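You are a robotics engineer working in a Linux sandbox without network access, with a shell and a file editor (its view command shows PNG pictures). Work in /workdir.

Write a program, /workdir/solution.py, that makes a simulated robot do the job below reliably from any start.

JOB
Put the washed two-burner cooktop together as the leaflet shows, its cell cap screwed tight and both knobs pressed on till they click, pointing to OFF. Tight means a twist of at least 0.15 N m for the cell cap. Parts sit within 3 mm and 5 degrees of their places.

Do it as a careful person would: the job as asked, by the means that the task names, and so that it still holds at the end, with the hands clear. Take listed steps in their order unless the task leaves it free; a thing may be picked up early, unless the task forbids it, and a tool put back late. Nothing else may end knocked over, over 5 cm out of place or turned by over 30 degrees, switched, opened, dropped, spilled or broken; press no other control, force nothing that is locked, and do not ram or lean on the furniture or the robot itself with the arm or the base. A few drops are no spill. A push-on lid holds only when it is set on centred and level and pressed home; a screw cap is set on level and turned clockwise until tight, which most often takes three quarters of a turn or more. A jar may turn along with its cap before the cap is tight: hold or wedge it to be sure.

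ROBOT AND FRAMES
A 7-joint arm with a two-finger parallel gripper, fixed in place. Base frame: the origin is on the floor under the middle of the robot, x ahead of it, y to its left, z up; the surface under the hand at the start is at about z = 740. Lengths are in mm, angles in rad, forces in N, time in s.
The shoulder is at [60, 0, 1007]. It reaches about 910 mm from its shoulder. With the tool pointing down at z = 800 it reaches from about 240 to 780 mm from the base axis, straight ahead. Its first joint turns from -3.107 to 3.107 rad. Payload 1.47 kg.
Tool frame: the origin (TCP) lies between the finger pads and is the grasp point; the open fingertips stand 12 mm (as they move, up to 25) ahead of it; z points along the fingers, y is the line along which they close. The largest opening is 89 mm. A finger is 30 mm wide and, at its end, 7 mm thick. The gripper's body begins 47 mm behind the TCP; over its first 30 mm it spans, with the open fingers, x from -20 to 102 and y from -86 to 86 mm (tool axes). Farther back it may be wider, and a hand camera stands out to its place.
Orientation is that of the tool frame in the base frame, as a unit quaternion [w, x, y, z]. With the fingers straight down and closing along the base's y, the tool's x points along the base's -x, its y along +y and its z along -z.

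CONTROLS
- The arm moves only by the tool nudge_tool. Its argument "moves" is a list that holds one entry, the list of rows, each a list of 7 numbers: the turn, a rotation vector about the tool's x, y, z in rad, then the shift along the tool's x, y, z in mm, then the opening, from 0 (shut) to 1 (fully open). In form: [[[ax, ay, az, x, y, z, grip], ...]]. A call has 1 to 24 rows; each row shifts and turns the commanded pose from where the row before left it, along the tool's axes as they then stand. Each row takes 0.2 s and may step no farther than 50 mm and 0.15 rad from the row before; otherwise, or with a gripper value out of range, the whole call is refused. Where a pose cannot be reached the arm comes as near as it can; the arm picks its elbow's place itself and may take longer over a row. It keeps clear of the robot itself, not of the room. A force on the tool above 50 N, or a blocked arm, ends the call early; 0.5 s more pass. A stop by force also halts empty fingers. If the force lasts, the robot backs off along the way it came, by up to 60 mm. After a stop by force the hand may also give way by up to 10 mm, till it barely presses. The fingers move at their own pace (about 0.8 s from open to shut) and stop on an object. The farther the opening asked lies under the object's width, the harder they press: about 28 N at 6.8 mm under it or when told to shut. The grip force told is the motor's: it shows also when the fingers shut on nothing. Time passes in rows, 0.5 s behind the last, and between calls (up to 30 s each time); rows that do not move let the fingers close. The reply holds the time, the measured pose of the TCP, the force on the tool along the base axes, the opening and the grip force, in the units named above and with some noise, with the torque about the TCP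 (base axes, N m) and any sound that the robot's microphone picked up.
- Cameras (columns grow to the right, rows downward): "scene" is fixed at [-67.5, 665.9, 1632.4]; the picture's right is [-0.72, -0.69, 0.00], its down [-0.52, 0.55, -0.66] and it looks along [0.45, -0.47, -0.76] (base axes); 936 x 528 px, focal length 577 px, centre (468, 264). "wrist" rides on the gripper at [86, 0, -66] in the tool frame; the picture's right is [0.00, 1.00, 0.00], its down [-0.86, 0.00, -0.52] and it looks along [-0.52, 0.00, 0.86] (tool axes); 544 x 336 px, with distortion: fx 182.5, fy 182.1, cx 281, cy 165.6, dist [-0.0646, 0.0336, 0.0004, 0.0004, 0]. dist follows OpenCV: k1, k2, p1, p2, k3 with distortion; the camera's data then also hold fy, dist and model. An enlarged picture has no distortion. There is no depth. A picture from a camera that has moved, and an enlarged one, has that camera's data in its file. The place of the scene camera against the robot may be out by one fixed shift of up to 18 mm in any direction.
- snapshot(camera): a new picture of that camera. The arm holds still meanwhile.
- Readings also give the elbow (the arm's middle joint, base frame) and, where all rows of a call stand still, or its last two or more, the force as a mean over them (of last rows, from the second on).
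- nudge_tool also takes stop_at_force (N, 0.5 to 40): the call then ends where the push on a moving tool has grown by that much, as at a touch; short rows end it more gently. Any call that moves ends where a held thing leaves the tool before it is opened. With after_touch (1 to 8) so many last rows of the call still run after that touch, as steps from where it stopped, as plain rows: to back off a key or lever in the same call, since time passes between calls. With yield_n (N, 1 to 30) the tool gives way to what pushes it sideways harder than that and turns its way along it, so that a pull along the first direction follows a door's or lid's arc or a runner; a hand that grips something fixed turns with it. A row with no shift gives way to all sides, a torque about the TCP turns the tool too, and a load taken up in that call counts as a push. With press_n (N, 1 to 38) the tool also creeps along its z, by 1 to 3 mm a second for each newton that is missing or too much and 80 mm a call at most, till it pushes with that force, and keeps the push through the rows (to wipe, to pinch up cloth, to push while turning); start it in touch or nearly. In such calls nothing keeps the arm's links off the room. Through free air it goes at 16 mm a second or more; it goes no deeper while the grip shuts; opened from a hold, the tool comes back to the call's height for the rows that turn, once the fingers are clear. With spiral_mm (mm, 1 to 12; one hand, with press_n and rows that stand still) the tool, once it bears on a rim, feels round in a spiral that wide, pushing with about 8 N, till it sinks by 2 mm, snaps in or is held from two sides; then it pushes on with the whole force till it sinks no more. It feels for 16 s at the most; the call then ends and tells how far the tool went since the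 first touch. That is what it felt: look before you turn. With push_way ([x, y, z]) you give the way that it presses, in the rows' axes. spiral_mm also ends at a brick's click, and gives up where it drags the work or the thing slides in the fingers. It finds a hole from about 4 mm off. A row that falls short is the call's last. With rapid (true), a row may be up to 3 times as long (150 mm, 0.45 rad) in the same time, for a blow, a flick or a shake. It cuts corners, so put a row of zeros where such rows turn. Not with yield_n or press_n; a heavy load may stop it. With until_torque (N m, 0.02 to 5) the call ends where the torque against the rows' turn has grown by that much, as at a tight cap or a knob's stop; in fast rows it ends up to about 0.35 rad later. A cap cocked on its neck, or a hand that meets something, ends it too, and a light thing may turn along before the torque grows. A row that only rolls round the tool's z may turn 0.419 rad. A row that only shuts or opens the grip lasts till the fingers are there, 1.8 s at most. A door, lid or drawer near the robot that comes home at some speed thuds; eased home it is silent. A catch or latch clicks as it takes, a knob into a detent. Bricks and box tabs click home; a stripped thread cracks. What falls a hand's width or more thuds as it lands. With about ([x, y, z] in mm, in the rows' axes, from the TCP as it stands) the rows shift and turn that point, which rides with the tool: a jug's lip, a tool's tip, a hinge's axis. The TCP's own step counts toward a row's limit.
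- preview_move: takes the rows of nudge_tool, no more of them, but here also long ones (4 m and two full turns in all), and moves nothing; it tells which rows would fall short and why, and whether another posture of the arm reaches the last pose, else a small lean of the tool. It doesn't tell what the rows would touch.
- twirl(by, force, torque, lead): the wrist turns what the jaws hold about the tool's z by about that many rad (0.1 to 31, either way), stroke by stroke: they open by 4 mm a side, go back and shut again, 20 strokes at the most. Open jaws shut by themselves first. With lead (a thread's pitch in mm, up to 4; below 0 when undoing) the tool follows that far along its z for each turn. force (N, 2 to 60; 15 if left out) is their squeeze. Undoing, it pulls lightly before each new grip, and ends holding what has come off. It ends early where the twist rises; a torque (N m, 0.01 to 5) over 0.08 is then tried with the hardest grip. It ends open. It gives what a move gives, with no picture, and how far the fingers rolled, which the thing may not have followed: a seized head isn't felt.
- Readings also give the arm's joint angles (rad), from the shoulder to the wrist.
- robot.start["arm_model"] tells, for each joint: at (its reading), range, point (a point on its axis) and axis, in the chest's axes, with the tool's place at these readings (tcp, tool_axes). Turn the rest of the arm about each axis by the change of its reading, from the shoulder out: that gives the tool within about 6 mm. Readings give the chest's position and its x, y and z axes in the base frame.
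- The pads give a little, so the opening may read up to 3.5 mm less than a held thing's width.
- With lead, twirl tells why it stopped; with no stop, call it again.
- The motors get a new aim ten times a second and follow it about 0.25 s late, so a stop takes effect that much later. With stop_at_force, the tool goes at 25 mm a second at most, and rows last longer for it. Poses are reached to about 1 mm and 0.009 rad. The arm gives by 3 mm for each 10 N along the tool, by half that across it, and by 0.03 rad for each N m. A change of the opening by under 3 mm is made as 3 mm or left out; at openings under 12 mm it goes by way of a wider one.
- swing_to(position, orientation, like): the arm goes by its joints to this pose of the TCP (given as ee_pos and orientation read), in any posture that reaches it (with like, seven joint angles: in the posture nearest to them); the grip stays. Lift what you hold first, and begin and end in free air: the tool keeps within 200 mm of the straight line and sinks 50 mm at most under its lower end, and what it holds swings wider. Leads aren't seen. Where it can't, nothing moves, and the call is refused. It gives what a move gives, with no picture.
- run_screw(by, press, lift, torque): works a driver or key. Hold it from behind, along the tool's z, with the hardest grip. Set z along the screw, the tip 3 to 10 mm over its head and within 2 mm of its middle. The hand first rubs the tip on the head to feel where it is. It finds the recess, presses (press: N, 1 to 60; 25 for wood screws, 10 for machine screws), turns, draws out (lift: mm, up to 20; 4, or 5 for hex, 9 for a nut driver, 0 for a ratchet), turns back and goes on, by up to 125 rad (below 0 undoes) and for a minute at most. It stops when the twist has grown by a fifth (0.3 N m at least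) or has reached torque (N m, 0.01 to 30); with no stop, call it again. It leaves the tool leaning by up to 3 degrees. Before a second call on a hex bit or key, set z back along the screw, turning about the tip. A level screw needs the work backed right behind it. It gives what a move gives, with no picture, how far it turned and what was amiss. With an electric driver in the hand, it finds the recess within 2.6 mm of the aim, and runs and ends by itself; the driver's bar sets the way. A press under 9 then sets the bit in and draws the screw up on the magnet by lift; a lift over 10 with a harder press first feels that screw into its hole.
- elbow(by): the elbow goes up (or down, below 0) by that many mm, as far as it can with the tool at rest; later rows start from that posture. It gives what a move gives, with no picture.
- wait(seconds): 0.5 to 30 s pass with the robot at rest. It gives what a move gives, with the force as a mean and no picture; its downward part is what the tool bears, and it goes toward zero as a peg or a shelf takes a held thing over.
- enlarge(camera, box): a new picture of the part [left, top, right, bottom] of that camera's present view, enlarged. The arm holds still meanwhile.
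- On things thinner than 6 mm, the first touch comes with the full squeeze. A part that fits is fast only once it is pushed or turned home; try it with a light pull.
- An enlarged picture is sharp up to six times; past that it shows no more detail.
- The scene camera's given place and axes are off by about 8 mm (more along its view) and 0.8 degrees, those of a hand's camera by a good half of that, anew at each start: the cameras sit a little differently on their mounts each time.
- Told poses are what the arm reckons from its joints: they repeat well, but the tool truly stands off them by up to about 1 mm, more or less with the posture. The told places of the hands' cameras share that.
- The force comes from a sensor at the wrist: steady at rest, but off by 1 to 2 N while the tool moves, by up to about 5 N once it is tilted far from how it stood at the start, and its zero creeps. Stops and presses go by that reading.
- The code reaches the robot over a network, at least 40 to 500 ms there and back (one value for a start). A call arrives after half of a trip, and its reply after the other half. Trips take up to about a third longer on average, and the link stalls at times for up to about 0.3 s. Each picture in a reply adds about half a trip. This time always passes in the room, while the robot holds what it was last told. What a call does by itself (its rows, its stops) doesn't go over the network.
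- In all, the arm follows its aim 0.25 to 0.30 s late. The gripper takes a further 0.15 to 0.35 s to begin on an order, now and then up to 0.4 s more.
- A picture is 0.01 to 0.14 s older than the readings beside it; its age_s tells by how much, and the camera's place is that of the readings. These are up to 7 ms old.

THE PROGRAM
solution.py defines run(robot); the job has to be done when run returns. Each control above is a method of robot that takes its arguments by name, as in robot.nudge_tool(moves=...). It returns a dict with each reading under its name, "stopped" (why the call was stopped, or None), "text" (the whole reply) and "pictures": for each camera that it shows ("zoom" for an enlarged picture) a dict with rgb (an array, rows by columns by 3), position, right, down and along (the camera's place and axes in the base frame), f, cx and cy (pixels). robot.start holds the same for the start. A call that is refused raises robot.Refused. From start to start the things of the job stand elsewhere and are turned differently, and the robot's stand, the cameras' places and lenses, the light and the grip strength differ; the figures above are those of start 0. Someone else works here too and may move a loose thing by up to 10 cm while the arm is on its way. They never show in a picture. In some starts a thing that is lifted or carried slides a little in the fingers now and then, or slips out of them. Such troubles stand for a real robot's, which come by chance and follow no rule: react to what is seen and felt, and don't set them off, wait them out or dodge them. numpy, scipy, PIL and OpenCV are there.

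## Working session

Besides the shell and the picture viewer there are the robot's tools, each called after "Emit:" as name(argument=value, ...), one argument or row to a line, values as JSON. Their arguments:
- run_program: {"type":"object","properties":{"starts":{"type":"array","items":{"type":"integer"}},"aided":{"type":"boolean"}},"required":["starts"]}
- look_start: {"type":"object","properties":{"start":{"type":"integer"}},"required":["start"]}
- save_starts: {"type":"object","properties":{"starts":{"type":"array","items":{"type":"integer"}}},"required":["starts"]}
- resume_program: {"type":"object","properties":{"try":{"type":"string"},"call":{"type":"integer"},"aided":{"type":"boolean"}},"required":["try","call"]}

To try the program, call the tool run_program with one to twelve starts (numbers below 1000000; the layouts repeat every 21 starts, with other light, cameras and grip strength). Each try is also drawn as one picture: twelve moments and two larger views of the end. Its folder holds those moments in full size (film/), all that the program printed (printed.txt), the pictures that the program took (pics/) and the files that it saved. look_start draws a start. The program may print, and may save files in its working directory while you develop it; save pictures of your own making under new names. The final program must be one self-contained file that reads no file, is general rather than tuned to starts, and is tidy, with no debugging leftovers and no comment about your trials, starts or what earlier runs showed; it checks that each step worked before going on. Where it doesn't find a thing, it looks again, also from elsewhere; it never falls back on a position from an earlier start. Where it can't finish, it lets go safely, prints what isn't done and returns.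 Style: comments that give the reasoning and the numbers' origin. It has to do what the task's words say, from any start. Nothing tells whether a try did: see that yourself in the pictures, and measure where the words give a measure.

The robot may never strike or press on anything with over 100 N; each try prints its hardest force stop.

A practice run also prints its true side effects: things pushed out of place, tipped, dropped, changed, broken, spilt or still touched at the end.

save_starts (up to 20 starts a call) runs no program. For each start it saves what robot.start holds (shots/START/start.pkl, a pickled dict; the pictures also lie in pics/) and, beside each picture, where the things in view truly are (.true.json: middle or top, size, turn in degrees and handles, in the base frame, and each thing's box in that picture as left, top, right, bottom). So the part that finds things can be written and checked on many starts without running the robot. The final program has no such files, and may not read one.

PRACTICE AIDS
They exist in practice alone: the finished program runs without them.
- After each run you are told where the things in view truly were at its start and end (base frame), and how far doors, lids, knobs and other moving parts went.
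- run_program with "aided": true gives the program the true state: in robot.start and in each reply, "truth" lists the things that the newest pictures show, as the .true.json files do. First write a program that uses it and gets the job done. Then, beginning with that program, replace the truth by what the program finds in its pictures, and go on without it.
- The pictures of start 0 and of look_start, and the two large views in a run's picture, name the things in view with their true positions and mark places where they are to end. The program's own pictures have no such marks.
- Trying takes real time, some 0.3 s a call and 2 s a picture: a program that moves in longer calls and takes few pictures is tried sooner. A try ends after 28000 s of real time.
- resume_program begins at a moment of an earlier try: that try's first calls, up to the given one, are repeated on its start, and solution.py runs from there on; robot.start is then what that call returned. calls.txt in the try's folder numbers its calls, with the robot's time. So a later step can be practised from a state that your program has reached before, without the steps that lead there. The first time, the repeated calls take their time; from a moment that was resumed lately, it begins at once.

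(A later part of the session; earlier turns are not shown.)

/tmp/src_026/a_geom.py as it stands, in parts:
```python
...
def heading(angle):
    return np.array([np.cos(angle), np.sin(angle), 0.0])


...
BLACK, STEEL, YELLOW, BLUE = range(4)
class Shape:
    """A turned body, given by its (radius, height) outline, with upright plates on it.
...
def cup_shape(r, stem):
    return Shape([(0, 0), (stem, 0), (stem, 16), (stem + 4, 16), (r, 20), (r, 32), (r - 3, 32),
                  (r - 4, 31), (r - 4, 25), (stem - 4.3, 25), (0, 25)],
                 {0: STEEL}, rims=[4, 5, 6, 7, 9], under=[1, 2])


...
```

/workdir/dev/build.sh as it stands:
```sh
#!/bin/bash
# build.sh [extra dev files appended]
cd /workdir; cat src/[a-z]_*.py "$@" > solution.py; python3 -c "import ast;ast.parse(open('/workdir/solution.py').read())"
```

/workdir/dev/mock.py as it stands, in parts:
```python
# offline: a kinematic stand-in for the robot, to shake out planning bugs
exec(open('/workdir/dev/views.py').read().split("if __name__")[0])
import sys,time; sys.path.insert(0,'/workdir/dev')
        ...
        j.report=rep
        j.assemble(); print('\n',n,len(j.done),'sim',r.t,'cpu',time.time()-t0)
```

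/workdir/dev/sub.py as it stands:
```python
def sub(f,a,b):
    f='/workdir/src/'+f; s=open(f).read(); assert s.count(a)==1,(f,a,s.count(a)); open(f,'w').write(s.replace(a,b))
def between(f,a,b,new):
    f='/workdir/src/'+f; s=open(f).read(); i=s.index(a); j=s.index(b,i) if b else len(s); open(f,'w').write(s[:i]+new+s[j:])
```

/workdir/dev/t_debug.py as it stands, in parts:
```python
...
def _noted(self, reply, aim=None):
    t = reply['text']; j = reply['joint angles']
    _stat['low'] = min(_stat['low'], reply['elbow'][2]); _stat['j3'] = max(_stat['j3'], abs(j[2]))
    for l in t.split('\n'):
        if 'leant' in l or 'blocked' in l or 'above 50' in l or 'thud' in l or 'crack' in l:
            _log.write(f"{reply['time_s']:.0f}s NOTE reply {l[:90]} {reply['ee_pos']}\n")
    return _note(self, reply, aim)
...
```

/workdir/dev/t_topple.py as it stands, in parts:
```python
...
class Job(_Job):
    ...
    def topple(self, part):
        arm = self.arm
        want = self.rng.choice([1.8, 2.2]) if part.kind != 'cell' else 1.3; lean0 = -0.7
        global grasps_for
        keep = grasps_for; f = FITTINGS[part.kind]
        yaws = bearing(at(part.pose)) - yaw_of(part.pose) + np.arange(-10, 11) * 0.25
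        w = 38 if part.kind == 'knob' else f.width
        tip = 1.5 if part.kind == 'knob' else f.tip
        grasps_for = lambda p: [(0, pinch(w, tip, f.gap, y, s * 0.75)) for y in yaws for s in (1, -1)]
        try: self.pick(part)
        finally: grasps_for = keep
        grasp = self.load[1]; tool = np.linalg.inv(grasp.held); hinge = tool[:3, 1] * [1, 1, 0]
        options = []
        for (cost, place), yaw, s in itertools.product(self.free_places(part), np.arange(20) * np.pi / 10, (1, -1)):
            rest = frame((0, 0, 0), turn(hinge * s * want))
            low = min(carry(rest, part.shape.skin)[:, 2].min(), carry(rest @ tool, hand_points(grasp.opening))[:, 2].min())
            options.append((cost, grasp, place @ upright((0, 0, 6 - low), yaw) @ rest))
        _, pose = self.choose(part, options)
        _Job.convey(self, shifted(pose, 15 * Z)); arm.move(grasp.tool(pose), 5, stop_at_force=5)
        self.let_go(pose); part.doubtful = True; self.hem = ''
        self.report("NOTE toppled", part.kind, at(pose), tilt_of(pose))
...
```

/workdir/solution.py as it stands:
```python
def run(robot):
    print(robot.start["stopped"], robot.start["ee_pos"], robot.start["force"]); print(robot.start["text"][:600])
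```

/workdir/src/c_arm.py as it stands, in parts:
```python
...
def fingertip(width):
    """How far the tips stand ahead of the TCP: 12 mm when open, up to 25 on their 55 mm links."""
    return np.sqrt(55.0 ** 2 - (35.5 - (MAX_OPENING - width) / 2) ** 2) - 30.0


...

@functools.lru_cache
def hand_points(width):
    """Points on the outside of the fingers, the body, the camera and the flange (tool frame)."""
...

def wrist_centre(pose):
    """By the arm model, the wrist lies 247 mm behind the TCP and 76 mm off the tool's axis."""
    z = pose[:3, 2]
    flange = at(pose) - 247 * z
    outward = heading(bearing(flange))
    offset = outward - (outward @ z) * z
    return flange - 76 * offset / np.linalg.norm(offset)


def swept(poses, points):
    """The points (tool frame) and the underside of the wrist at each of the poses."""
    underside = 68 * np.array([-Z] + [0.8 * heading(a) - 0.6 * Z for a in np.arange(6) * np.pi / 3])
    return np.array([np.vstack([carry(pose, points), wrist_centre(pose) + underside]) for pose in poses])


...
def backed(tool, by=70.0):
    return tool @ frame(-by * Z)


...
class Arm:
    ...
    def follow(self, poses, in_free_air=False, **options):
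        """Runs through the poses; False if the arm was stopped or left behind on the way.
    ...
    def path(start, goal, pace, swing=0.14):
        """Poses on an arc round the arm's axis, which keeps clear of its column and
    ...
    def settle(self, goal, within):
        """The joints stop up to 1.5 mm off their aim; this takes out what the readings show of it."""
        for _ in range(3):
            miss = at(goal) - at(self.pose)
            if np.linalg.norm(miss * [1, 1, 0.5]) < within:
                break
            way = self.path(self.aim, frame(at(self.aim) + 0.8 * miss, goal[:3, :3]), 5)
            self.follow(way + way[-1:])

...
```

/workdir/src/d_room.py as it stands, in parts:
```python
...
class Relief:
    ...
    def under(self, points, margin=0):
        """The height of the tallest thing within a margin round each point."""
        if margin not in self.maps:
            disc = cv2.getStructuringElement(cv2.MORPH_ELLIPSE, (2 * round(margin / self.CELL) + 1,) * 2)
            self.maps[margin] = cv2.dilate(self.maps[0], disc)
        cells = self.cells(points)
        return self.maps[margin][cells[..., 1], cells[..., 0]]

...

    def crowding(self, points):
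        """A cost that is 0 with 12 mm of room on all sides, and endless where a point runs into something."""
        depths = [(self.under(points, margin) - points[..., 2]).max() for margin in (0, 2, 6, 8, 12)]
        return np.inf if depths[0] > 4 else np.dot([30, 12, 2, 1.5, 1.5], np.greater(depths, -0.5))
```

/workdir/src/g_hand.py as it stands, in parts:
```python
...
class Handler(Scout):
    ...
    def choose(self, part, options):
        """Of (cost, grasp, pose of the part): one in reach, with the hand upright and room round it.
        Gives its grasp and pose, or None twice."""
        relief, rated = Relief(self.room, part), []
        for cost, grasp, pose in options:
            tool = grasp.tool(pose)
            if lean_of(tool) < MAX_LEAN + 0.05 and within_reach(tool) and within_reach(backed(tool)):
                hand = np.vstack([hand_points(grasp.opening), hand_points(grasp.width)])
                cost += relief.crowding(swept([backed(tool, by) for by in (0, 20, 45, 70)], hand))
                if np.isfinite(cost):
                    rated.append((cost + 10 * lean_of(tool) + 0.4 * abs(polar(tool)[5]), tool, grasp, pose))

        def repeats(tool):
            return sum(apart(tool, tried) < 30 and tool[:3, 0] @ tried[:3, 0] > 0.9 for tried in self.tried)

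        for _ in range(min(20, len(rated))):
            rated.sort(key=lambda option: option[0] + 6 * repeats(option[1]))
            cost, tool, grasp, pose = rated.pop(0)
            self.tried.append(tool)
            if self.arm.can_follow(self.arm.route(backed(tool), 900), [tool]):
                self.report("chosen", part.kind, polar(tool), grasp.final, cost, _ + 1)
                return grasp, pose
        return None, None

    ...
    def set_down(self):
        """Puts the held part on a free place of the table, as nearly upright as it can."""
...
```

```bash
cd /workdir && cat > /tmp/e.py <<'EOF'
import sys; sys.path.insert(0,'/workdir/dev')
from sub import *
between('c_arm.py','@functools.lru_cache\ndef hand_points','def wrist_centre','''# Points on the outside of the gripper's body, the camera, a box on the body's back, and the flange (tool frame).
HOUSING = np.array([(x, y, -45) for x in (-22, 0, 22) for y in np.linspace(-86, 86, 11)]
                   + [(x, y, -45) for x in (42, 62, 82, 102) for y in (-25, -8, 8, 25)]
                   + [(115, y, -75) for y in (-25, -8, 8, 25)]
                   + [(-62, y, z) for y in (-18, 0, 18) for z in (-85, -105, -127)]
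                   + [55 * heading(a) - z * Z for a in np.arange(8) * np.pi / 4 for z in (110, 160, 210)])


@functools.lru_cache
def hand_points(width):
    """Points on the outside of the fingers and the housing."""
    fingers = [(x, side * (width / 2 + y), z) for side in (1, -1) for x in np.linspace(-15, 15, 5)
               for y, z in ((0, fingertip(width)), (7, fingertip(width)), (13, -5), (28, -25), (42, -45))]
    return np.vstack([fingers, HOUSING])


''')
between('d_room.py','    def crowding(self, points):',None,'''    def depth(self, points, margin):
        return (self.under(points, margin) - points[..., 2]).max()

    def crowding(self, tool, widths):
        """What it costs to bring the hand to a pose along its axis: nothing with 12 mm of room on all sides,
        and endless where it runs into something. The map is too coarse to tell 4 mm at the fingertips."""
        way = [backed(tool, by) for by in (0, 20, 45, 70)]
        points = swept(way, np.vstack([hand_points(width) for width in widths]))
        if self.depth(points, 0) > 4 or self.depth(swept(way, HOUSING), 4) > -2:
            return np.inf
        return sum(cost for margin, cost in ((0, 30), (2, 12), (6, 2), (8, 1.5), (12, 1.5))
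                   if self.depth(points, margin) > -0.5)
''')
sub('g_hand.py','''                hand = np.vstack([hand_points(grasp.opening), hand_points(grasp.width)])
                cost += relief.crowding(swept([backed(tool, by) for by in (0, 20, 45, 70)], hand))
''','''                cost += relief.crowding(tool, (grasp.opening, grasp.width))
''')
sub('c_arm.py','self.follow(way + way[-1:])','''if not self.follow(way + way[-1:], stop_at_force=8):
                break''')
sub('a_geom.py','''    return Shape([(0, 0), (stem, 0), (stem, 16), (stem + 4, 16), (r, 20), (r, 32), (r - 3, 32),
                  (r - 4, 31), (r - 4, 25), (stem - 4.3, 25), (0, 25)],
                 {0: STEEL}, rims=[4, 5, 6, 7, 9], under=[1, 2])''','''    return Shape([(0, 0), (stem - 1.5, 0), (stem, 1.5), (stem, 16), (r, 20), (r, 32), (r - 3, 32),
                  (r - 4, 31), (r - 4, 25), (stem - 4.3, 25), (0, 25)],
                 {0: STEEL}, rims=[4, 5, 6, 7, 9], under=[1, 2, 3])''')
s=open('/workdir/dev/t_debug.py').read()
s=s.replace("'above 50' in l","'passed its limit' in l")
open('/workdir/dev/t_debug.py','w').write(s)
s=open('/workdir/dev/t_topple.py').read()
s=s.replace("self.rng.choice([1.8, 2.2])","1.8").replace("        _, pose = self.choose(part, options)\n","        _, pose = self.choose(part, options)\n        if pose is None: self.set_down(); return\n")
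open('/workdir/dev/t_topple.py','w').write(s)
EOF
python3 /tmp/e.py; export OMP_NUM_THREADS=1 OPENBLAS_NUM_THREADS=1; (python3 dev/mock.py 0 1 2 3 4 5 6 7 8 9 10 > /tmp/m1.txt 2>&1 &) ; python3 dev/mock.py 11 12 13 14 15 16 17 18 19 20 > /tmp/m2.txt 2>&1; sleep 25; cat /tmp/m1.txt /tmp/m2.txt | tr '|' '\n' | grep -vE "convey|cover .* True 4[78]" | sed -E 's/ +/ /g' | grep -vE "drip ring.*True (8|9|1[0-2])\.|knob.*False" | cut -c1-120
```

```text
 322 chosen large ring [ 0.31 493.36 866.79 0. 0. -0. ] True 17.0 1 
 594 set down [355. 415. 740.] 0.0 0.0 [-0. -0. -3.] [ 0.95 509.17 772.47 -0. 0. 0.93] 
 
 11 14 sim 699.3360729413693 cpu 15.77669382095337
 303 chosen large ring [ 0.31 493.36 866.79 -0. 0. 0.04] True 17.0 1 
 644 set down [ 381. -368.5 740. ] 0.0 0.0 [ 0. -0. -3.] [ -0.85 492.03 775.62 -0.03 -0.36 -0.09] 
 
 12 14 sim 688.9210200782715 cpu 13.985695362091064
 353 chosen small ring [ -0.31 493.36 868.89 0. -0. 0.09] True 17.0 1 
 582 set down [385. 416.5 740. ] 0.0 0.0 [-0. 0. -3.] [ 0.91 531.26 774.08 0. -0.12 0.03] 
 
 13 14 sim 682.6621929699613 cpu 13.580373764038086
Traceback (most recent call last):
 File "/workdir/dev/mock.py", line 39, in <module>
 r,j=make(n); t0=time.time()
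 ~~~~^^^
 File "/workdir/dev/mock.py", line 24, in make
 c=[t for t in T if 'cooktop' in t['name']][0]['centre']
 ~~~~~~~~~~~~~~~~~~~~~~~~~~~~~~~~~~~~~~~~^^^
IndexError: list index out of range
```

```bash
cd /workdir && cat dev/layouts.py | head -20; sed -i "s|    c=\[t for t in T if 'cooktop' in t\['name'\]\]\[0\]\['centre'\]|    c=([t for t in T if 'cooktop' in t['name']]+[dict(centre=[515,-15])])[0]['centre']|" dev/mock.py; sed -i 's|\bj.assemble(); print(|j.assemble(); print(flush=True,*(|; s|time.time()-t0)$|time.time()-t0))|' dev/mock.py; tail -3 dev/mock.py; sleep 60; cat /tmp/m1.txt | tr '|' '\n' | grep -vE "convey|cover .* True 4[78]" | sed -E 's/ +/ /g' | grep -vE "drip ring.*True (8|9|1[0-2])\.|knob.*False|set down|^ *$" | cut -c1-120
```

```text
import json, numpy as np
def layout(s):
    t={}
    for c in ('scene','wrist'):
        for th in json.load(open(f'/workdir/shots/{s}/pics/000_{c}.true.json'))['things']:
            t[(th['name'],tuple(th['centre']))]=th
    return list(t.values())
if __name__=='__main__':
  for s in range(21):
    T=[t for t in layout(s) if t['name'] not in('two-burner cooktop','leaflet')]
    o=[]
    for t in T:
        r=np.hypot(t['centre'][0]-60,t['centre'][1])
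        if r<215 or r>715: o.append(f"{t['name'].replace('burner ','').replace('flame ','').replace('control ','').replace('igniter ','')} {r:.0f}")
    g=[]
    for i,a in enumerate(T):
        for b in T[:i]:
            d=np.hypot(*(np.array(a['centre'][:2])-b['centre'][:2]))-a['size'][0]/2-b['size'][0]/2
            if d<22: g.append(f"{a['name']}/{b['name']} {d:.0f}")
    print(s,o,'\n      ',g)
            if a[0] in('convey','TROUBLE','set down') or (a[0]=='chosen' and a[4]>8): print(f"{r.t:.0f}",*[round(x,1) if isinstance(x,float) else x for x in a],end=' | ')
        j.report=rep
        j.assemble(); print(flush=True,*('\n',n,len(j.done),'sim',r.t,'cpu',time.time()-t0))
 0 14 sim 679.7943564216391 cpu 13.970793962478638
 286 chosen large ring [ 0.31 493.36 866.79 0. -0. 0.05] True 17.0 1 
 1 14 sim 685.4687404363284 cpu 14.795718431472778
 310 chosen large ring [ 0.31 493.36 866.79 0. -0. -0.1 ] True 17.0 1 
 2 14 sim 704.5231913273585 cpu 15.707944869995117
 320 chosen large ring [ 0.49 532.35 866.79 -0. -0. 0.04] True 17.0 1 
 3 14 sim 700.3619686426608 cpu 13.086829662322998
 361 chosen small ring [ -0.31 493.36 868.89 0. -0. 0.05] True 17.0 1 
 4 14 sim 747.3977883490661 cpu 12.848275899887085
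Traceback (most recent call last):
 File "/workdir/dev/mock.py", line 39, in <module>
 r,j=make(n); t0=time.time()
 ~~~~^^^
 File "/workdir/dev/mock.py", line 24, in make
 c=[t for t in T if 'cooktop' in t['name']][0]['centre']
 ~~~~~~~~~~~~~~~~~~~~~~~~~~~~~~~~~~~~~~~~^^^
IndexError: list index out of range
```

```bash
cd /workdir && dev/build.sh dev/t_debug.py; cat dev/sum.py
```

```text
import sys,glob,re
for d in sorted(glob.glob('/workdir/runs/'+sys.argv[1]+'*')):
    print('==',d.split('/')[-1])
    L=open(d+'/log.txt').read().split('\n'); ms={}
    for l in L:
        w=l.split(' ')
        if len(w)<2: continue
        if w[1] in('calibration','TROUBLE','twirl','press','NOTE') or w[0]=='real' or 'Error' in l: print(l[:260])
        m=re.match(r'\d+s (measure|in hand) ([a-z ]+) \[.*\] (\d\.\d\d)',l)
        if m:
            ms.setdefault(m.group(2),[]).append(float(m.group(3)))
            if m.group(1)=='in hand':
                a=re.findall(r'\[([^\]]*)\]',l); p=[float(x) for x in a[0].split()]; r=[float(x) for x in a[1].split()]
                if max(map(abs,p))>1.2 or max(map(abs,r))>0.025: print(l[:200])
        if w[1]=='chosen' and (float(w[-2])>28 or int(w[-1])>1): print(l)
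        if w[1] in('locate','set','Traceback') : print(l[:200])
    print('min match',{k:min(v) for k,v in ms.items()}, 'scans',sum(' scan ' in l for l in L),'downs',sum(' down ' in l for l in L))
```

Emit:
run_program(
  starts=[39,40,41,42,43,44,45,46,47,48,49,50],
)

```text
start 39: the program ran to its end; ended at 1057 s after 507 calls; force stops 0; side effects: none; picture: runs/030_start39/film.png
truly, at the start (base frame, mm): drip ring middle [676.0, 449.0, 748.0], turned -157.0 degrees; large burner cup middle [205.0, -7.0, 756.0], turned 83.0 degrees; large flame ring middle [284.0, 113.0, 748.0], turned 42.0 degrees; large flame cover middle [297.0, -164.0, 747.0], turned -82.0 degrees; pot stand middle [327.0, 451.0, 773.0], turned 65.0 degrees; drip ring middle [565.0, -405.0, 748.0], turned -89.0 degrees; small burner cup middle [297.0, 18.0, 756.0], turned 131.0 degrees; small flame ring middle [319.0, -73.0, 748.0], turned -151.0 degrees; small flame cover middle [287.0, 210.0, 747.0], turned -60.0 degrees; pot stand middle [340.0, -430.0, 773.0], turned -45.0 degrees; igniter cell middle [523.0, 547.0, 765.0], turned -60.0 degrees; control knob middle [430.0, 635.0, 753.0], turned -94.0 degrees; control knob middle [502.0, -538.0, 753.0], turned -180.0 degrees; cell cap middle [377.0, -627.0, 751.0], turned 64.0 degrees; two-burner cooktop middle [515.0, -15.0, 786.0], turned -90.0 degrees
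truly, at the end (base frame, mm): drip ring middle [531.0, 151.0, 823.0], turned -173.0 degrees; large burner cup middle [530.0, 150.0, 833.0], turned 106.0 degrees; large flame ring middle [531.0, 150.0, 851.0], turned -78.0 degrees; large flame cover middle [531.0, 150.0, 861.0], turned -48.0 degrees; pot stand middle [530.0, 151.0, 848.0], turned 90.0 degrees; drip ring middle [531.0, -151.0, 823.0], turned -65.0 degrees; small burner cup middle [531.0, -150.0, 833.0], turned 127.0 degrees; small flame ring middle [530.0, -151.0, 851.0], turned -167.0 degrees; small flame cover middle [531.0, -151.0, 861.0], turned -121.0 degrees; pot stand middle [530.0, -151.0, 848.0], turned 0.0 degrees; control knob middle [407.0, -40.0, 829.0], turned -90.0 degrees; control knob middle [407.0, 40.0, 829.0], turned -91.0 degrees; cell cap middle [610.0, 0.0, 826.0], turned 132.0 degrees; two-burner cooktop middle [515.0, -15.0, 786.0], turned -90.0 degrees; leaflet middle [864.0, 25.0, 873.0], turned -99.0 degrees
The cooktop is put together.

start 40: the program ran to its end; ended at 1285 s after 534 calls; force stops 0; side effects: none; picture: runs/030_start40/film.png
truly, at the start (base frame, mm): drip ring middle [613.0, 493.0, 748.0], turned 86.0 degrees; large burner cup middle [305.0, -5.0, 756.0], turned -86.0 degrees; large flame ring middle [328.0, -113.0, 748.0], turned 6.0 degrees; large flame cover middle [358.0, -302.0, 747.0], turned -90.0 degrees; pot stand middle [342.0, 426.0, 773.0], turned 164.0 degrees; drip ring middle [708.0, -410.0, 748.0], turned 95.0 degrees; small burner cup middle [374.0, 229.0, 756.0], turned 25.0 degrees; small flame ring middle [330.0, -194.0, 748.0], turned 101.0 degrees; small flame cover middle [510.0, 345.0,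 747.0], turned 40.0 degrees; pot stand middle [419.0, -447.0, 773.0], turned -170.0 degrees; igniter cell middle [461.0, 579.0, 765.0], turned 17.0 degrees; control knob middle [386.0, 592.0, 753.0], turned -75.0 degrees; control knob middle [295.0, -632.0, 753.0], turned -159.0 degrees; cell cap middle [464.0, -592.0, 751.0], turned 140.0 degrees; two-burner cooktop middle [565.0, -15.0, 786.0], turned -90.0 degrees
truly, at the end (base frame, mm): drip ring middle [580.0, 151.0, 823.0], turned 33.0 degrees; large burner cup middle [581.0, 150.0, 833.0], turned -76.0 degrees; large flame ring middle [580.0, 150.0, 851.0], turned -65.0 degrees; large flame cover middle [581.0, 150.0, 861.0], turned -55.0 degrees; pot stand middle [580.0, 151.0, 848.0], turned 180.0 degrees; drip ring middle [581.0, -150.0, 823.0], turned 108.0 degrees; small burner cup middle [580.0, -150.0, 833.0], turned -3.0 degrees; small flame ring middle [581.0, -150.0, 851.0], turned -179.0 degrees; small flame cover middle [581.0, -150.0, 861.0], turned -44.0 degrees; pot stand middle [580.0, -150.0, 848.0], turned 180.0 degrees; control knob middle [457.0, 40.0, 829.0], turned -90.0 degrees; control knob middle [457.0, -40.0, 829.0], turned -91.0 degrees; cell cap middle [660.0, 0.0, 826.0], turned -163.0 degrees; two-burner cooktop middle [565.0, -15.0, 786.0], turned -90.0 degrees; leaflet middle [927.0, 106.0, 873.0], turned -79.0 degrees
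The cooktop is put together.

start 41: the program ran to its end; ended at 1233 s after 554 calls; force stops 0; side effects: none; picture: runs/030_start41/film.png
truly, at the start (base frame, mm): drip ring middle [657.0, 407.0, 748.0], turned -168.0 degrees; large burner cup middle [302.0, 79.0, 756.0], turned 17.0 degrees; large flame ring middle [259.0, 235.0, 748.0], turned -112.0 degrees; large flame cover middle [238.0, -259.0, 747.0], turned -102.0 degrees; pot stand middle [393.0, 464.0, 773.0], turned -77.0 degrees; drip ring middle [654.0, -477.0, 748.0], turned -7.0 degrees; small burner cup middle [262.0, -84.0, 756.0], turned 3.0 degrees; small flame ring middle [308.0, -165.0, 748.0], turned 46.0 degrees; small flame cover middle [215.0, 425.0, 747.0], turned 138.0 degrees; pot stand middle [379.0, -454.0, 773.0], turned -52.0 degrees; igniter cell middle [336.0, 213.0, 765.0], turned -27.0 degrees; control knob middle [399.0, 634.0, 753.0], turned -114.0 degrees; control knob middle [460.0, -616.0, 753.0], turned -71.0 degrees; cell cap middle [269.0, -635.0, 751.0], turned 39.0 degrees; two-burner cooktop middle [515.0, -15.0, 786.0], turned -90.0 degrees
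truly, at the end (base frame, mm): drip ring middle [530.0, 150.0, 823.0], turned 177.0 degrees; large burner cup middle [531.0, 150.0, 833.0], turned 17.0 degrees; large flame ring middle [530.0, 150.0, 851.0], turned -140.0 degrees; large flame cover middle [531.0, 151.0, 861.0], turned -33.0 degrees; pot stand middle [531.0, 150.0, 848.0], turned -90.0 degrees; drip ring middle [531.0, -150.0, 823.0], turned 16.0 degrees; small burner cup middle [531.0, -150.0, 833.0], turned 3.0 degrees; small flame ring middle [531.0, -149.0, 851.0], turned -38.0 degrees; small flame cover middle [531.0, -150.0, 861.0], turned 53.0 degrees; pot stand middle [530.0, -150.0, 848.0], turned 0.0 degrees; control knob middle [407.0, 40.0, 829.0], turned -90.0 degrees; control knob middle [407.0, -40.0, 829.0], turned -90.0 degrees; cell cap middle [610.0, 0.0, 826.0], turned 107.0 degrees; two-burner cooktop middle [515.0, -15.0, 786.0], turned -90.0 degrees; leaflet middle [860.0, -71.0, 873.0], turned -97.0 degrees
The cooktop is put together.

start 42: the program ran to its end; ended at 1133 s after 542 calls; force stops 0; side effects: none; picture: runs/030_start42/film.png
truly, at the start (base frame, mm): drip ring middle [729.0, 407.0, 748.0], turned -65.0 degrees; large burner cup middle [366.0, -81.0, 756.0], turned -90.0 degrees; large flame ring middle [313.0, 102.0, 748.0], turned 168.0 degrees; large flame cover middle [317.0, -269.0, 747.0], turned 58.0 degrees; pot stand middle [418.0, 418.0, 773.0], turned -59.0 degrees; drip ring middle [733.0, -420.0, 748.0], turned -4.0 degrees; small burner cup middle [297.0, -8.0, 756.0], turned -62.0 degrees; small flame ring middle [336.0, -154.0, 748.0], turned 164.0 degrees; small flame cover middle [352.0, 216.0, 747.0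], turned 142.0 degrees; pot stand middle [380.0, -466.0, 773.0], turned 25.0 degrees; igniter cell middle [375.0, 610.0, 765.0], turned 107.0 degrees; control knob middle [515.0, 593.0, 753.0], turned 59.0 degrees; control knob middle [557.0, -433.0, 753.0], turned 34.0 degrees; cell cap middle [332.0, -645.0, 751.0], turned 59.0 degrees
truly, at the end (base frame, mm): drip ring middle [580.0, 150.0, 823.0], turned -81.0 degrees; large burner cup middle [580.0, 150.0, 833.0], turned -56.0 degrees; large flame ring middle [580.0, 150.0, 851.0], turned 132.0 degrees; large flame cover middle [579.0, 150.0, 861.0], turned 142.0 degrees; pot stand middle [580.0, 150.0, 848.0], turned -90.0 degrees; drip ring middle [581.0, -150.0, 823.0], turned 7.0 degrees; small burner cup middle [581.0, -150.0, 833.0], turned -77.0 degrees; small flame ring middle [581.0, -150.0, 851.0], turned -69.0 degrees; small flame cover middle [581.0, -151.0, 861.0], turned 103.0 degrees; pot stand middle [581.0, -150.0, 848.0], turned 0.0 degrees; control knob middle [457.0, -40.0, 829.0], turned -90.0 degrees; control knob middle [457.0, 40.0, 829.0], turned -90.0 degrees; cell cap middle [660.0, 0.0, 826.0], turned 129.0 degrees; two-burner cooktop middle [565.0, -15.0, 786.0], turned -90.0 degrees; leaflet middle [917.0, -4.0, 873.0], turned -89.0 degrees
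The cooktop is put together.

start 43: the program ran to its end; ended at 1168 s after 532 calls; force stops 0; side effects: none; picture: runs/030_start43/film.png
truly, at the start (base frame, mm): drip ring middle [622.0, 407.0, 748.0], turned -178.0 degrees; large burner cup middle [310.0, 5.0, 756.0], turned -177.0 degrees; large flame ring middle [253.0, 94.0, 748.0], turned -160.0 degrees; large flame cover middle [306.0, -301.0, 747.0], turned -91.0 degrees; pot stand middle [376.0, 439.0, 773.0], turned -67.0 degrees; drip ring middle [626.0, -428.0, 748.0], turned 73.0 degrees; small burner cup middle [293.0, -90.0, 756.0], turned 70.0 degrees; small flame ring middle [303.0, -195.0, 748.0], turned 92.0 degrees; small flame cover middle [248.0, 237.0, 747.0], turned 150.0 degrees; pot stand middle [379.0, -446.0, 773.0], turned 2.0 degrees; igniter cell middle [479.0, 630.0, 765.0], turned -10.0 degrees; control knob middle [580.0, 535.0, 753.0], turned 178.0 degrees; control knob middle [533.0, -599.0, 753.0], turned 71.0 degrees; cell cap middle [337.0, -581.0, 751.0], turned -21.0 degrees
truly, at the end (base frame, mm): drip ring middle [531.0, 151.0, 823.0], turned 166.0 degrees; large burner cup middle [530.0, 150.0, 833.0], turned -142.0 degrees; large flame ring middle [531.0, 151.0, 851.0], turned -165.0 degrees; large flame cover middle [531.0, 151.0, 861.0], turned 35.0 degrees; pot stand middle [530.0, 150.0, 848.0], turned -90.0 degrees; drip ring middle [530.0, -151.0, 823.0], turned 96.0 degrees; small burner cup middle [530.0, -150.0, 833.0], turned 70.0 degrees; small flame ring middle [531.0, -150.0, 851.0], turned -51.0 degrees; small flame cover middle [531.0, -151.0, 861.0], turned 76.0 degrees; pot stand middle [530.0, -150.0,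 848.0], turned 0.0 degrees; control knob middle [407.0, 40.0, 829.0], turned -90.0 degrees; control knob middle [407.0, -40.0, 829.0], turned -90.0 degrees; cell cap middle [610.0, 0.0, 826.0], turned 48.0 degrees; two-burner cooktop middle [515.0, -15.0, 786.0], turned -90.0 degrees; leaflet middle [869.0, -35.0, 873.0], turned -103.0 degrees
The cooktop is put together.

start 44: the program ran to its end; ended at 1038 s after 486 calls; force stops 0; side effects: none; picture: runs/030_start44/film.png
truly, at the start (base frame, mm): drip ring middle [645.0, 413.0, 748.0], turned 165.0 degrees; large burner cup middle [218.0, -8.0, 756.0], turned -180.0 degrees; large flame ring middle [310.0, 220.0, 748.0], turned 142.0 degrees; large flame cover middle [269.0, -210.0, 747.0], turned -176.0 degrees; pot stand middle [331.0, 423.0, 773.0], turned -42.0 degrees; drip ring middle [587.0, -459.0, 748.0], turned 171.0 degrees; small burner cup middle [312.0, 127.0, 756.0], turned 110.0 degrees; small flame ring middle [311.0, 5.0, 748.0], turned 26.0 degrees; small flame cover middle [213.0, 169.0, 747.0], turned 62.0 degrees; pot stand middle [355.0, -445.0, 773.0], turned -41.0 degrees; igniter cell middle [252.0, 632.0, 765.0], turned 46.0 degrees; control knob middle [336.0, 452.0, 753.0], turned -118.0 degrees; control knob middle [514.0, -623.0, 753.0], turned 77.0 degrees; cell cap middle [255.0, -615.0, 751.0], turned 158.0 degrees
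truly, at the end (base frame, mm): drip ring middle [530.0, 150.0, 823.0], turned 149.0 degrees; large burner cup middle [530.0, 150.0, 833.0], turned 164.0 degrees; large flame ring middle [530.0, 150.0, 851.0], turned 11.0 degrees; large flame cover middle [531.0, 150.0, 861.0], turned -95.0 degrees; pot stand middle [529.0, 150.0, 848.0], turned -90.0 degrees; drip ring middle [531.0, -150.0, 823.0], turned -166.0 degrees; small burner cup middle [530.0, -150.0, 833.0], turned 71.0 degrees; small flame ring middle [530.0, -150.0, 851.0], turned 10.0 degrees; small flame cover middle [530.0, -150.0, 861.0], turned -3.0 degrees; pot stand middle [530.0, -150.0, 848.0], turned 0.0 degrees; control knob middle [407.0, 40.0, 829.0], turned -91.0 degrees; control knob middle [407.0, -40.0, 829.0], turned -89.0 degrees; cell cap middle [610.0, 0.0, 826.0], turned -129.0 degrees; two-burner cooktop middle [515.0, -15.0, 786.0], turned -90.0 degrees; leaflet middle [876.0, -98.0, 873.0], turned -79.0 degrees
The cooktop is put together.

start 45: the program ran to its end; ended at 1436 s after 672 calls; force stops 0; side effects: none; picture: runs/030_start45/film.png
truly, at the start (base frame, mm): drip ring middle [641.0, 529.0, 748.0], turned 104.0 degrees; large burner cup middle [240.0, -3.0, 756.0], turned -3.0 degrees; large flame ring middle [285.0, 262.0, 748.0], turned 103.0 degrees; large flame cover middle [269.0, -159.0, 747.0], turned -97.0 degrees; pot stand middle [360.0, 533.0, 773.0], turned -39.0 degrees; drip ring middle [614.0, -433.0, 748.0], turned 129.0 degrees; small burner cup middle [255.0, 155.0, 756.0], turned 18.0 degrees; small flame ring middle [317.0, 25.0, 748.0], turned 8.0 degrees; small flame cover middle [270.0, 364.0, 747.0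], turned -160.0 degrees; pot stand middle [358.0, -335.0, 773.0], turned -60.0 degrees; igniter cell middle [519.0, 716.0, 765.0], turned -174.0 degrees; control knob middle [344.0, 743.0, 753.0], turned 158.0 degrees; control knob middle [448.0, -517.0, 753.0], turned 173.0 degrees; cell cap middle [350.0, -555.0, 751.0], turned -41.0 degrees; two-burner cooktop middle [515.0, 85.0, 786.0], turned -90.0 degrees
truly, at the end (base frame, mm): drip ring middle [529.0, 250.0, 823.0], turned 88.0 degrees; large burner cup middle [530.0, 250.0, 833.0], turned -66.0 degrees; large flame ring middle [531.0, 250.0, 851.0], turned -16.0 degrees; large flame cover middle [531.0, 251.0, 861.0], turned -28.0 degrees; pot stand middle [530.0, 251.0, 848.0], turned -90.0 degrees; drip ring middle [531.0, -50.0, 823.0], turned 165.0 degrees; small burner cup middle [531.0, -50.0, 833.0], turned -21.0 degrees; small flame ring middle [531.0, -50.0, 851.0], turned 7.0 degrees; small flame cover middle [530.0, -50.0, 861.0], turned 173.0 degrees; pot stand middle [531.0, -50.0, 848.0], turned -90.0 degrees; control knob middle [407.0, 140.0, 829.0], turned -90.0 degrees; control knob middle [407.0, 60.0, 829.0], turned -90.0 degrees; cell cap middle [610.0, 100.0, 826.0], turned 29.0 degrees; two-burner cooktop middle [515.0, 85.0, 786.0], turned -90.0 degrees; leaflet middle [831.0, -32.0, 873.0], turned -72.0 degrees
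The cooktop is put together.

start 46: the program ran to its end; ended at 1140 s after 499 calls; force stops 0; side effects: none; picture: runs/030_start46/film.png
truly, at the start (base frame, mm): drip ring middle [746.0, 414.0, 748.0], turned 70.0 degrees; large burner cup middle [285.0, 39.0, 756.0], turned -147.0 degrees; large flame ring middle [207.0, 143.0, 748.0], turned 180.0 degrees; large flame cover middle [310.0, -244.0, 747.0], turned -112.0 degrees; pot stand middle [389.0, 451.0, 773.0], turned -91.0 degrees; drip ring middle [676.0, -456.0, 748.0], turned 134.0 degrees; small burner cup middle [257.0, -90.0, 756.0], turned -117.0 degrees; small flame ring middle [201.0, -169.0, 748.0], turned 79.0 degrees; small flame cover middle [317.0, 295.0, 747.0], turned -71.0 degrees; pot stand middle [330.0, -452.0, 773.0], turned -47.0 degrees; igniter cell middle [274.0, 600.0, 765.0], turned -175.0 degrees; control knob middle [352.0, 617.0, 753.0], turned -123.0 degrees; control knob middle [397.0, -634.0, 753.0], turned 20.0 degrees; cell cap middle [256.0, -643.0, 751.0], turned 91.0 degrees; two-burner cooktop middle [515.0, -15.0, 786.0], turned -90.0 degrees
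truly, at the end (base frame, mm): drip ring middle [530.0, 150.0, 823.0], turned 55.0 degrees; large burner cup middle [530.0, 150.0, 833.0], turned -123.0 degrees; large flame ring middle [530.0, 150.0, 851.0], turned -88.0 degrees; large flame cover middle [531.0, 150.0, 861.0], turned 60.0 degrees; pot stand middle [530.0, 150.0, 848.0], turned -90.0 degrees; drip ring middle [531.0, -150.0, 823.0], turned 157.0 degrees; small burner cup middle [531.0, -150.0, 833.0], turned -106.0 degrees; small flame ring middle [531.0, -150.0, 851.0], turned 113.0 degrees; small flame cover middle [531.0, -150.0, 861.0], turned 170.0 degrees; pot stand middle [531.0, -150.0, 848.0], turned 0.0 degrees; control knob middle [407.0, 40.0, 829.0], turned -90.0 degrees; control knob middle [407.0, -40.0, 829.0], turned -90.0 degrees; cell cap middle [610.0, 0.0, 826.0], turned 172.0 degrees; two-burner cooktop middle [515.0, -15.0, 786.0], turned -90.0 degrees; leaflet middle [797.0, -19.0, 873.0], turned -92.0 degrees
The cooktop is put together.

start 47: the program ran to its end; ended at 1093 s after 474 calls; force stops 0; side effects: none; picture: runs/030_start47/film.png
truly, at the start (base frame, mm): drip ring middle [638.0, 333.0, 748.0], turned -64.0 degrees; large burner cup middle [291.0, -221.0, 756.0], turned 15.0 degrees; large flame ring middle [300.0, 44.0, 748.0], turned 86.0 degrees; large flame cover middle [498.0, -460.0, 747.0], turned 90.0 degrees; pot stand middle [308.0, 468.0, 773.0], turned 88.0 degrees; drip ring middle [710.0, -527.0, 748.0], turned -171.0 degrees; small burner cup middle [287.0, -300.0, 756.0], turned 18.0 degrees; small flame ring middle [230.0, -47.0, 748.0], turned 175.0 degrees; small flame cover middle [319.0, 172.0,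 747.0], turned 116.0 degrees; pot stand middle [297.0, -584.0, 773.0], turned 6.0 degrees; igniter cell middle [458.0, 543.0, 765.0], turned 89.0 degrees; control knob middle [338.0, 323.0, 753.0], turned -91.0 degrees; control knob middle [328.0, -433.0, 753.0], turned -140.0 degrees; cell cap middle [373.0, -725.0, 751.0], turned -114.0 degrees
truly, at the end (base frame, mm): drip ring middle [531.0, 51.0, 823.0], turned -92.0 degrees; large burner cup middle [530.0, 50.0, 833.0], turned 38.0 degrees; large flame ring middle [531.0, 50.0, 851.0], turned -56.0 degrees; large flame cover middle [531.0, 50.0, 861.0], turned 159.0 degrees; pot stand middle [530.0, 50.0, 848.0], turned 90.0 degrees; drip ring middle [530.0, -249.0, 823.0], turned -160.0 degrees; small burner cup middle [531.0, -250.0, 833.0], turned 41.0 degrees; small flame ring middle [531.0, -250.0, 851.0], turned -139.0 degrees; small flame cover middle [532.0, -250.0, 861.0], turned -61.0 degrees; pot stand middle [530.0, -250.0, 848.0], turned 0.0 degrees; control knob middle [407.0, -140.0, 829.0], turned -90.0 degrees; control knob middle [407.0, -60.0, 829.0], turned -90.0 degrees; cell cap middle [610.0, -100.0, 826.0], turned -54.0 degrees; two-burner cooktop middle [515.0, -115.0, 786.0], turned -90.0 degrees; leaflet middle [828.0, -153.0, 873.0], turned -80.0 degrees
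The cooktop is put together.

start 48: the program ran to its end; ended at 1075 s after 504 calls; force stops 0; side effects: none; picture: runs/030_start48/film.png
truly, at the start (base frame, mm): drip ring middle [667.0, 469.0, 748.0], turned -122.0 degrees; large burner cup middle [335.0, -65.0, 756.0], turned -139.0 degrees; large flame ring middle [354.0, 154.0, 748.0], turned -78.0 degrees; large flame cover middle [291.0, -276.0, 747.0], turned -109.0 degrees; pot stand middle [390.0, 430.0, 773.0], turned -45.0 degrees; drip ring middle [697.0, -490.0, 748.0], turned 103.0 degrees; small burner cup middle [308.0, 48.0, 756.0], turned -57.0 degrees; small flame ring middle [352.0, -163.0, 748.0], turned 95.0 degrees; small flame cover middle [354.0, 271.0, 747.0], turned -90.0 degrees; pot stand middle [386.0, -452.0, 773.0], turned 151.0 degrees; igniter cell middle [467.0, 626.0, 765.0], turned 55.0 degrees; control knob middle [395.0, 615.0, 753.0], turned -101.0 degrees; control knob middle [549.0, -413.0, 753.0], turned -103.0 degrees; cell cap middle [433.0, -617.0, 751.0], turned -83.0 degrees; two-burner cooktop middle [565.0, -15.0, 786.0], turned -90.0 degrees
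truly, at the end (base frame, mm): drip ring middle [581.0, 151.0, 823.0], turned -139.0 degrees; large burner cup middle [581.0, 150.0, 833.0], turned -139.0 degrees; large flame ring middle [581.0, 150.0, 851.0], turned 163.0 degrees; large flame cover middle [581.0, 150.0, 861.0], turned -40.0 degrees; pot stand middle [581.0, 151.0, 848.0], turned -90.0 degrees; drip ring middle [580.0, -150.0, 823.0], turned 122.0 degrees; small burner cup middle [581.0, -150.0, 833.0], turned -85.0 degrees; small flame ring middle [581.0, -150.0, 851.0], turned -128.0 degrees; small flame cover middle [581.0, -150.0, 861.0], turned -130.0 degrees; pot stand middle [581.0, -150.0, 848.0], turned -180.0 degrees; control knob middle [457.0, -40.0, 829.0], turned -90.0 degrees; control knob middle [457.0, 40.0, 829.0], turned -90.0 degrees; cell cap middle [660.0, 0.0, 826.0], turned -26.0 degrees; two-burner cooktop middle [565.0, -15.0, 786.0], turned -90.0 degrees; leaflet middle [916.0, -84.0, 873.0], turned -89.0 degrees
The cooktop is put together.

start 49: the program ran to its end; ended at 1411 s after 600 calls; force stops 0; side effects: none; picture: runs/030_start49/film.png
truly, at the start (base frame, mm): drip ring middle [732.0, 411.0, 748.0], turned -90.0 degrees; large burner cup middle [282.0, -145.0, 756.0], turned 45.0 degrees; large flame ring middle [300.0, 180.0, 748.0], turned -52.0 degrees; large flame cover middle [272.0, -261.0, 747.0], turned 104.0 degrees; pot stand middle [350.0, 437.0, 773.0], turned 62.0 degrees; drip ring middle [693.0, -434.0, 748.0], turned 11.0 degrees; small burner cup middle [325.0, 86.0, 756.0], turned 118.0 degrees; small flame ring middle [299.0, -3.0, 748.0], turned -176.0 degrees; small flame cover middle [270.0,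 272.0, 747.0], turned 167.0 degrees; pot stand middle [318.0, -434.0, 773.0], turned -79.0 degrees; igniter cell middle [323.0, 600.0, 765.0], turned 145.0 degrees; control knob middle [535.0, 482.0, 753.0], turned -79.0 degrees; control knob middle [538.0, -350.0, 753.0], turned -43.0 degrees; cell cap middle [304.0, -643.0, 751.0], turned -68.0 degrees; two-burner cooktop middle [515.0, -15.0, 786.0], turned -90.0 degrees
truly, at the end (base frame, mm): drip ring middle [530.0, 150.0, 823.0], turned -106.0 degrees; large burner cup middle [530.0, 151.0, 833.0], turned 85.0 degrees; large flame ring middle [530.0, 151.0, 851.0], turned 154.0 degrees; large flame cover middle [531.0, 152.0, 861.0], turned 178.0 degrees; pot stand middle [529.0, 150.0, 848.0], turned 90.0 degrees; drip ring middle [531.0, -150.0, 823.0], turned 23.0 degrees; small burner cup middle [530.0, -151.0, 833.0], turned 78.0 degrees; small flame ring middle [530.0, -151.0, 851.0], turned 155.0 degrees; small flame cover middle [530.0, -152.0, 861.0], turned 143.0 degrees; pot stand middle [530.0, -150.0, 848.0], turned -90.0 degrees; control knob middle [407.0, -40.0, 829.0], turned -91.0 degrees; control knob middle [407.0, 40.0, 829.0], turned -90.0 degrees; cell cap middle [610.0, 0.0, 826.0], turned 1.0 degrees; two-burner cooktop middle [515.0, -15.0, 786.0], turned -90.0 degrees; leaflet middle [847.0, 40.0, 873.0], turned -82.0 degrees
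The cooktop is put together.

start 50: the program ran to its end; ended at 1328 s after 606 calls; force stops 0; side effects: none; picture: runs/030_start50/film.png
truly, at the start (base frame, mm): drip ring middle [734.0, 449.0, 748.0], turned -147.0 degrees; large burner cup middle [305.0, -20.0, 756.0], turned 66.0 degrees; large flame ring middle [224.0, 157.0, 748.0], turned 175.0 degrees; large flame cover middle [306.0, -271.0, 747.0], turned -88.0 degrees; pot stand middle [377.0, 439.0, 773.0], turned -46.0 degrees; drip ring middle [597.0, -534.0, 748.0], turned -122.0 degrees; small burner cup middle [290.0, 74.0, 756.0], turned -110.0 degrees; small flame ring middle [281.0, -127.0, 748.0], turned 39.0 degrees; small flame cover middle [313.0, 235.0, 747.0], turned -49.0 degrees; pot stand middle [351.0, -456.0, 773.0], turned 148.0 degrees; igniter cell middle [209.0, 598.0, 765.0], turned 57.0 degrees; control knob middle [524.0, 633.0, 753.0], turned 28.0 degrees; control knob middle [410.0, -622.0, 753.0], turned 57.0 degrees; cell cap middle [251.0, -639.0, 751.0], turned -27.0 degrees; two-burner cooktop middle [515.0, -15.0, 786.0], turned -90.0 degrees
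truly, at the end (base frame, mm): drip ring middle [531.0, 150.0, 823.0], turned -163.0 degrees; large burner cup middle [531.0, 150.0, 833.0], turned 66.0 degrees; large flame ring middle [531.0, 150.0, 851.0], turned 147.0 degrees; large flame cover middle [531.0, 150.0, 861.0], turned 66.0 degrees; pot stand middle [531.0, 150.0, 848.0], turned -90.0 degrees; drip ring middle [531.0, -150.0, 823.0], turned -98.0 degrees; small burner cup middle [530.0, -150.0, 833.0], turned -149.0 degrees; small flame ring middle [531.0, -150.0, 851.0], turned 51.0 degrees; small flame cover middle [531.0, -150.0, 861.0], turned -151.0 degrees; pot stand middle [530.0, -150.0, 848.0], turned -180.0 degrees; control knob middle [407.0, 40.0, 829.0], turned -90.0 degrees; control knob middle [407.0, -40.0, 829.0], turned -91.0 degrees; cell cap middle [610.0, 0.0, 826.0], turned 77.0 degrees; two-burner cooktop middle [515.0, -15.0, 786.0], turned -90.0 degrees; leaflet middle [903.0, -65.0, 873.0], turned -90.0 degrees
The cooktop is put together.
```

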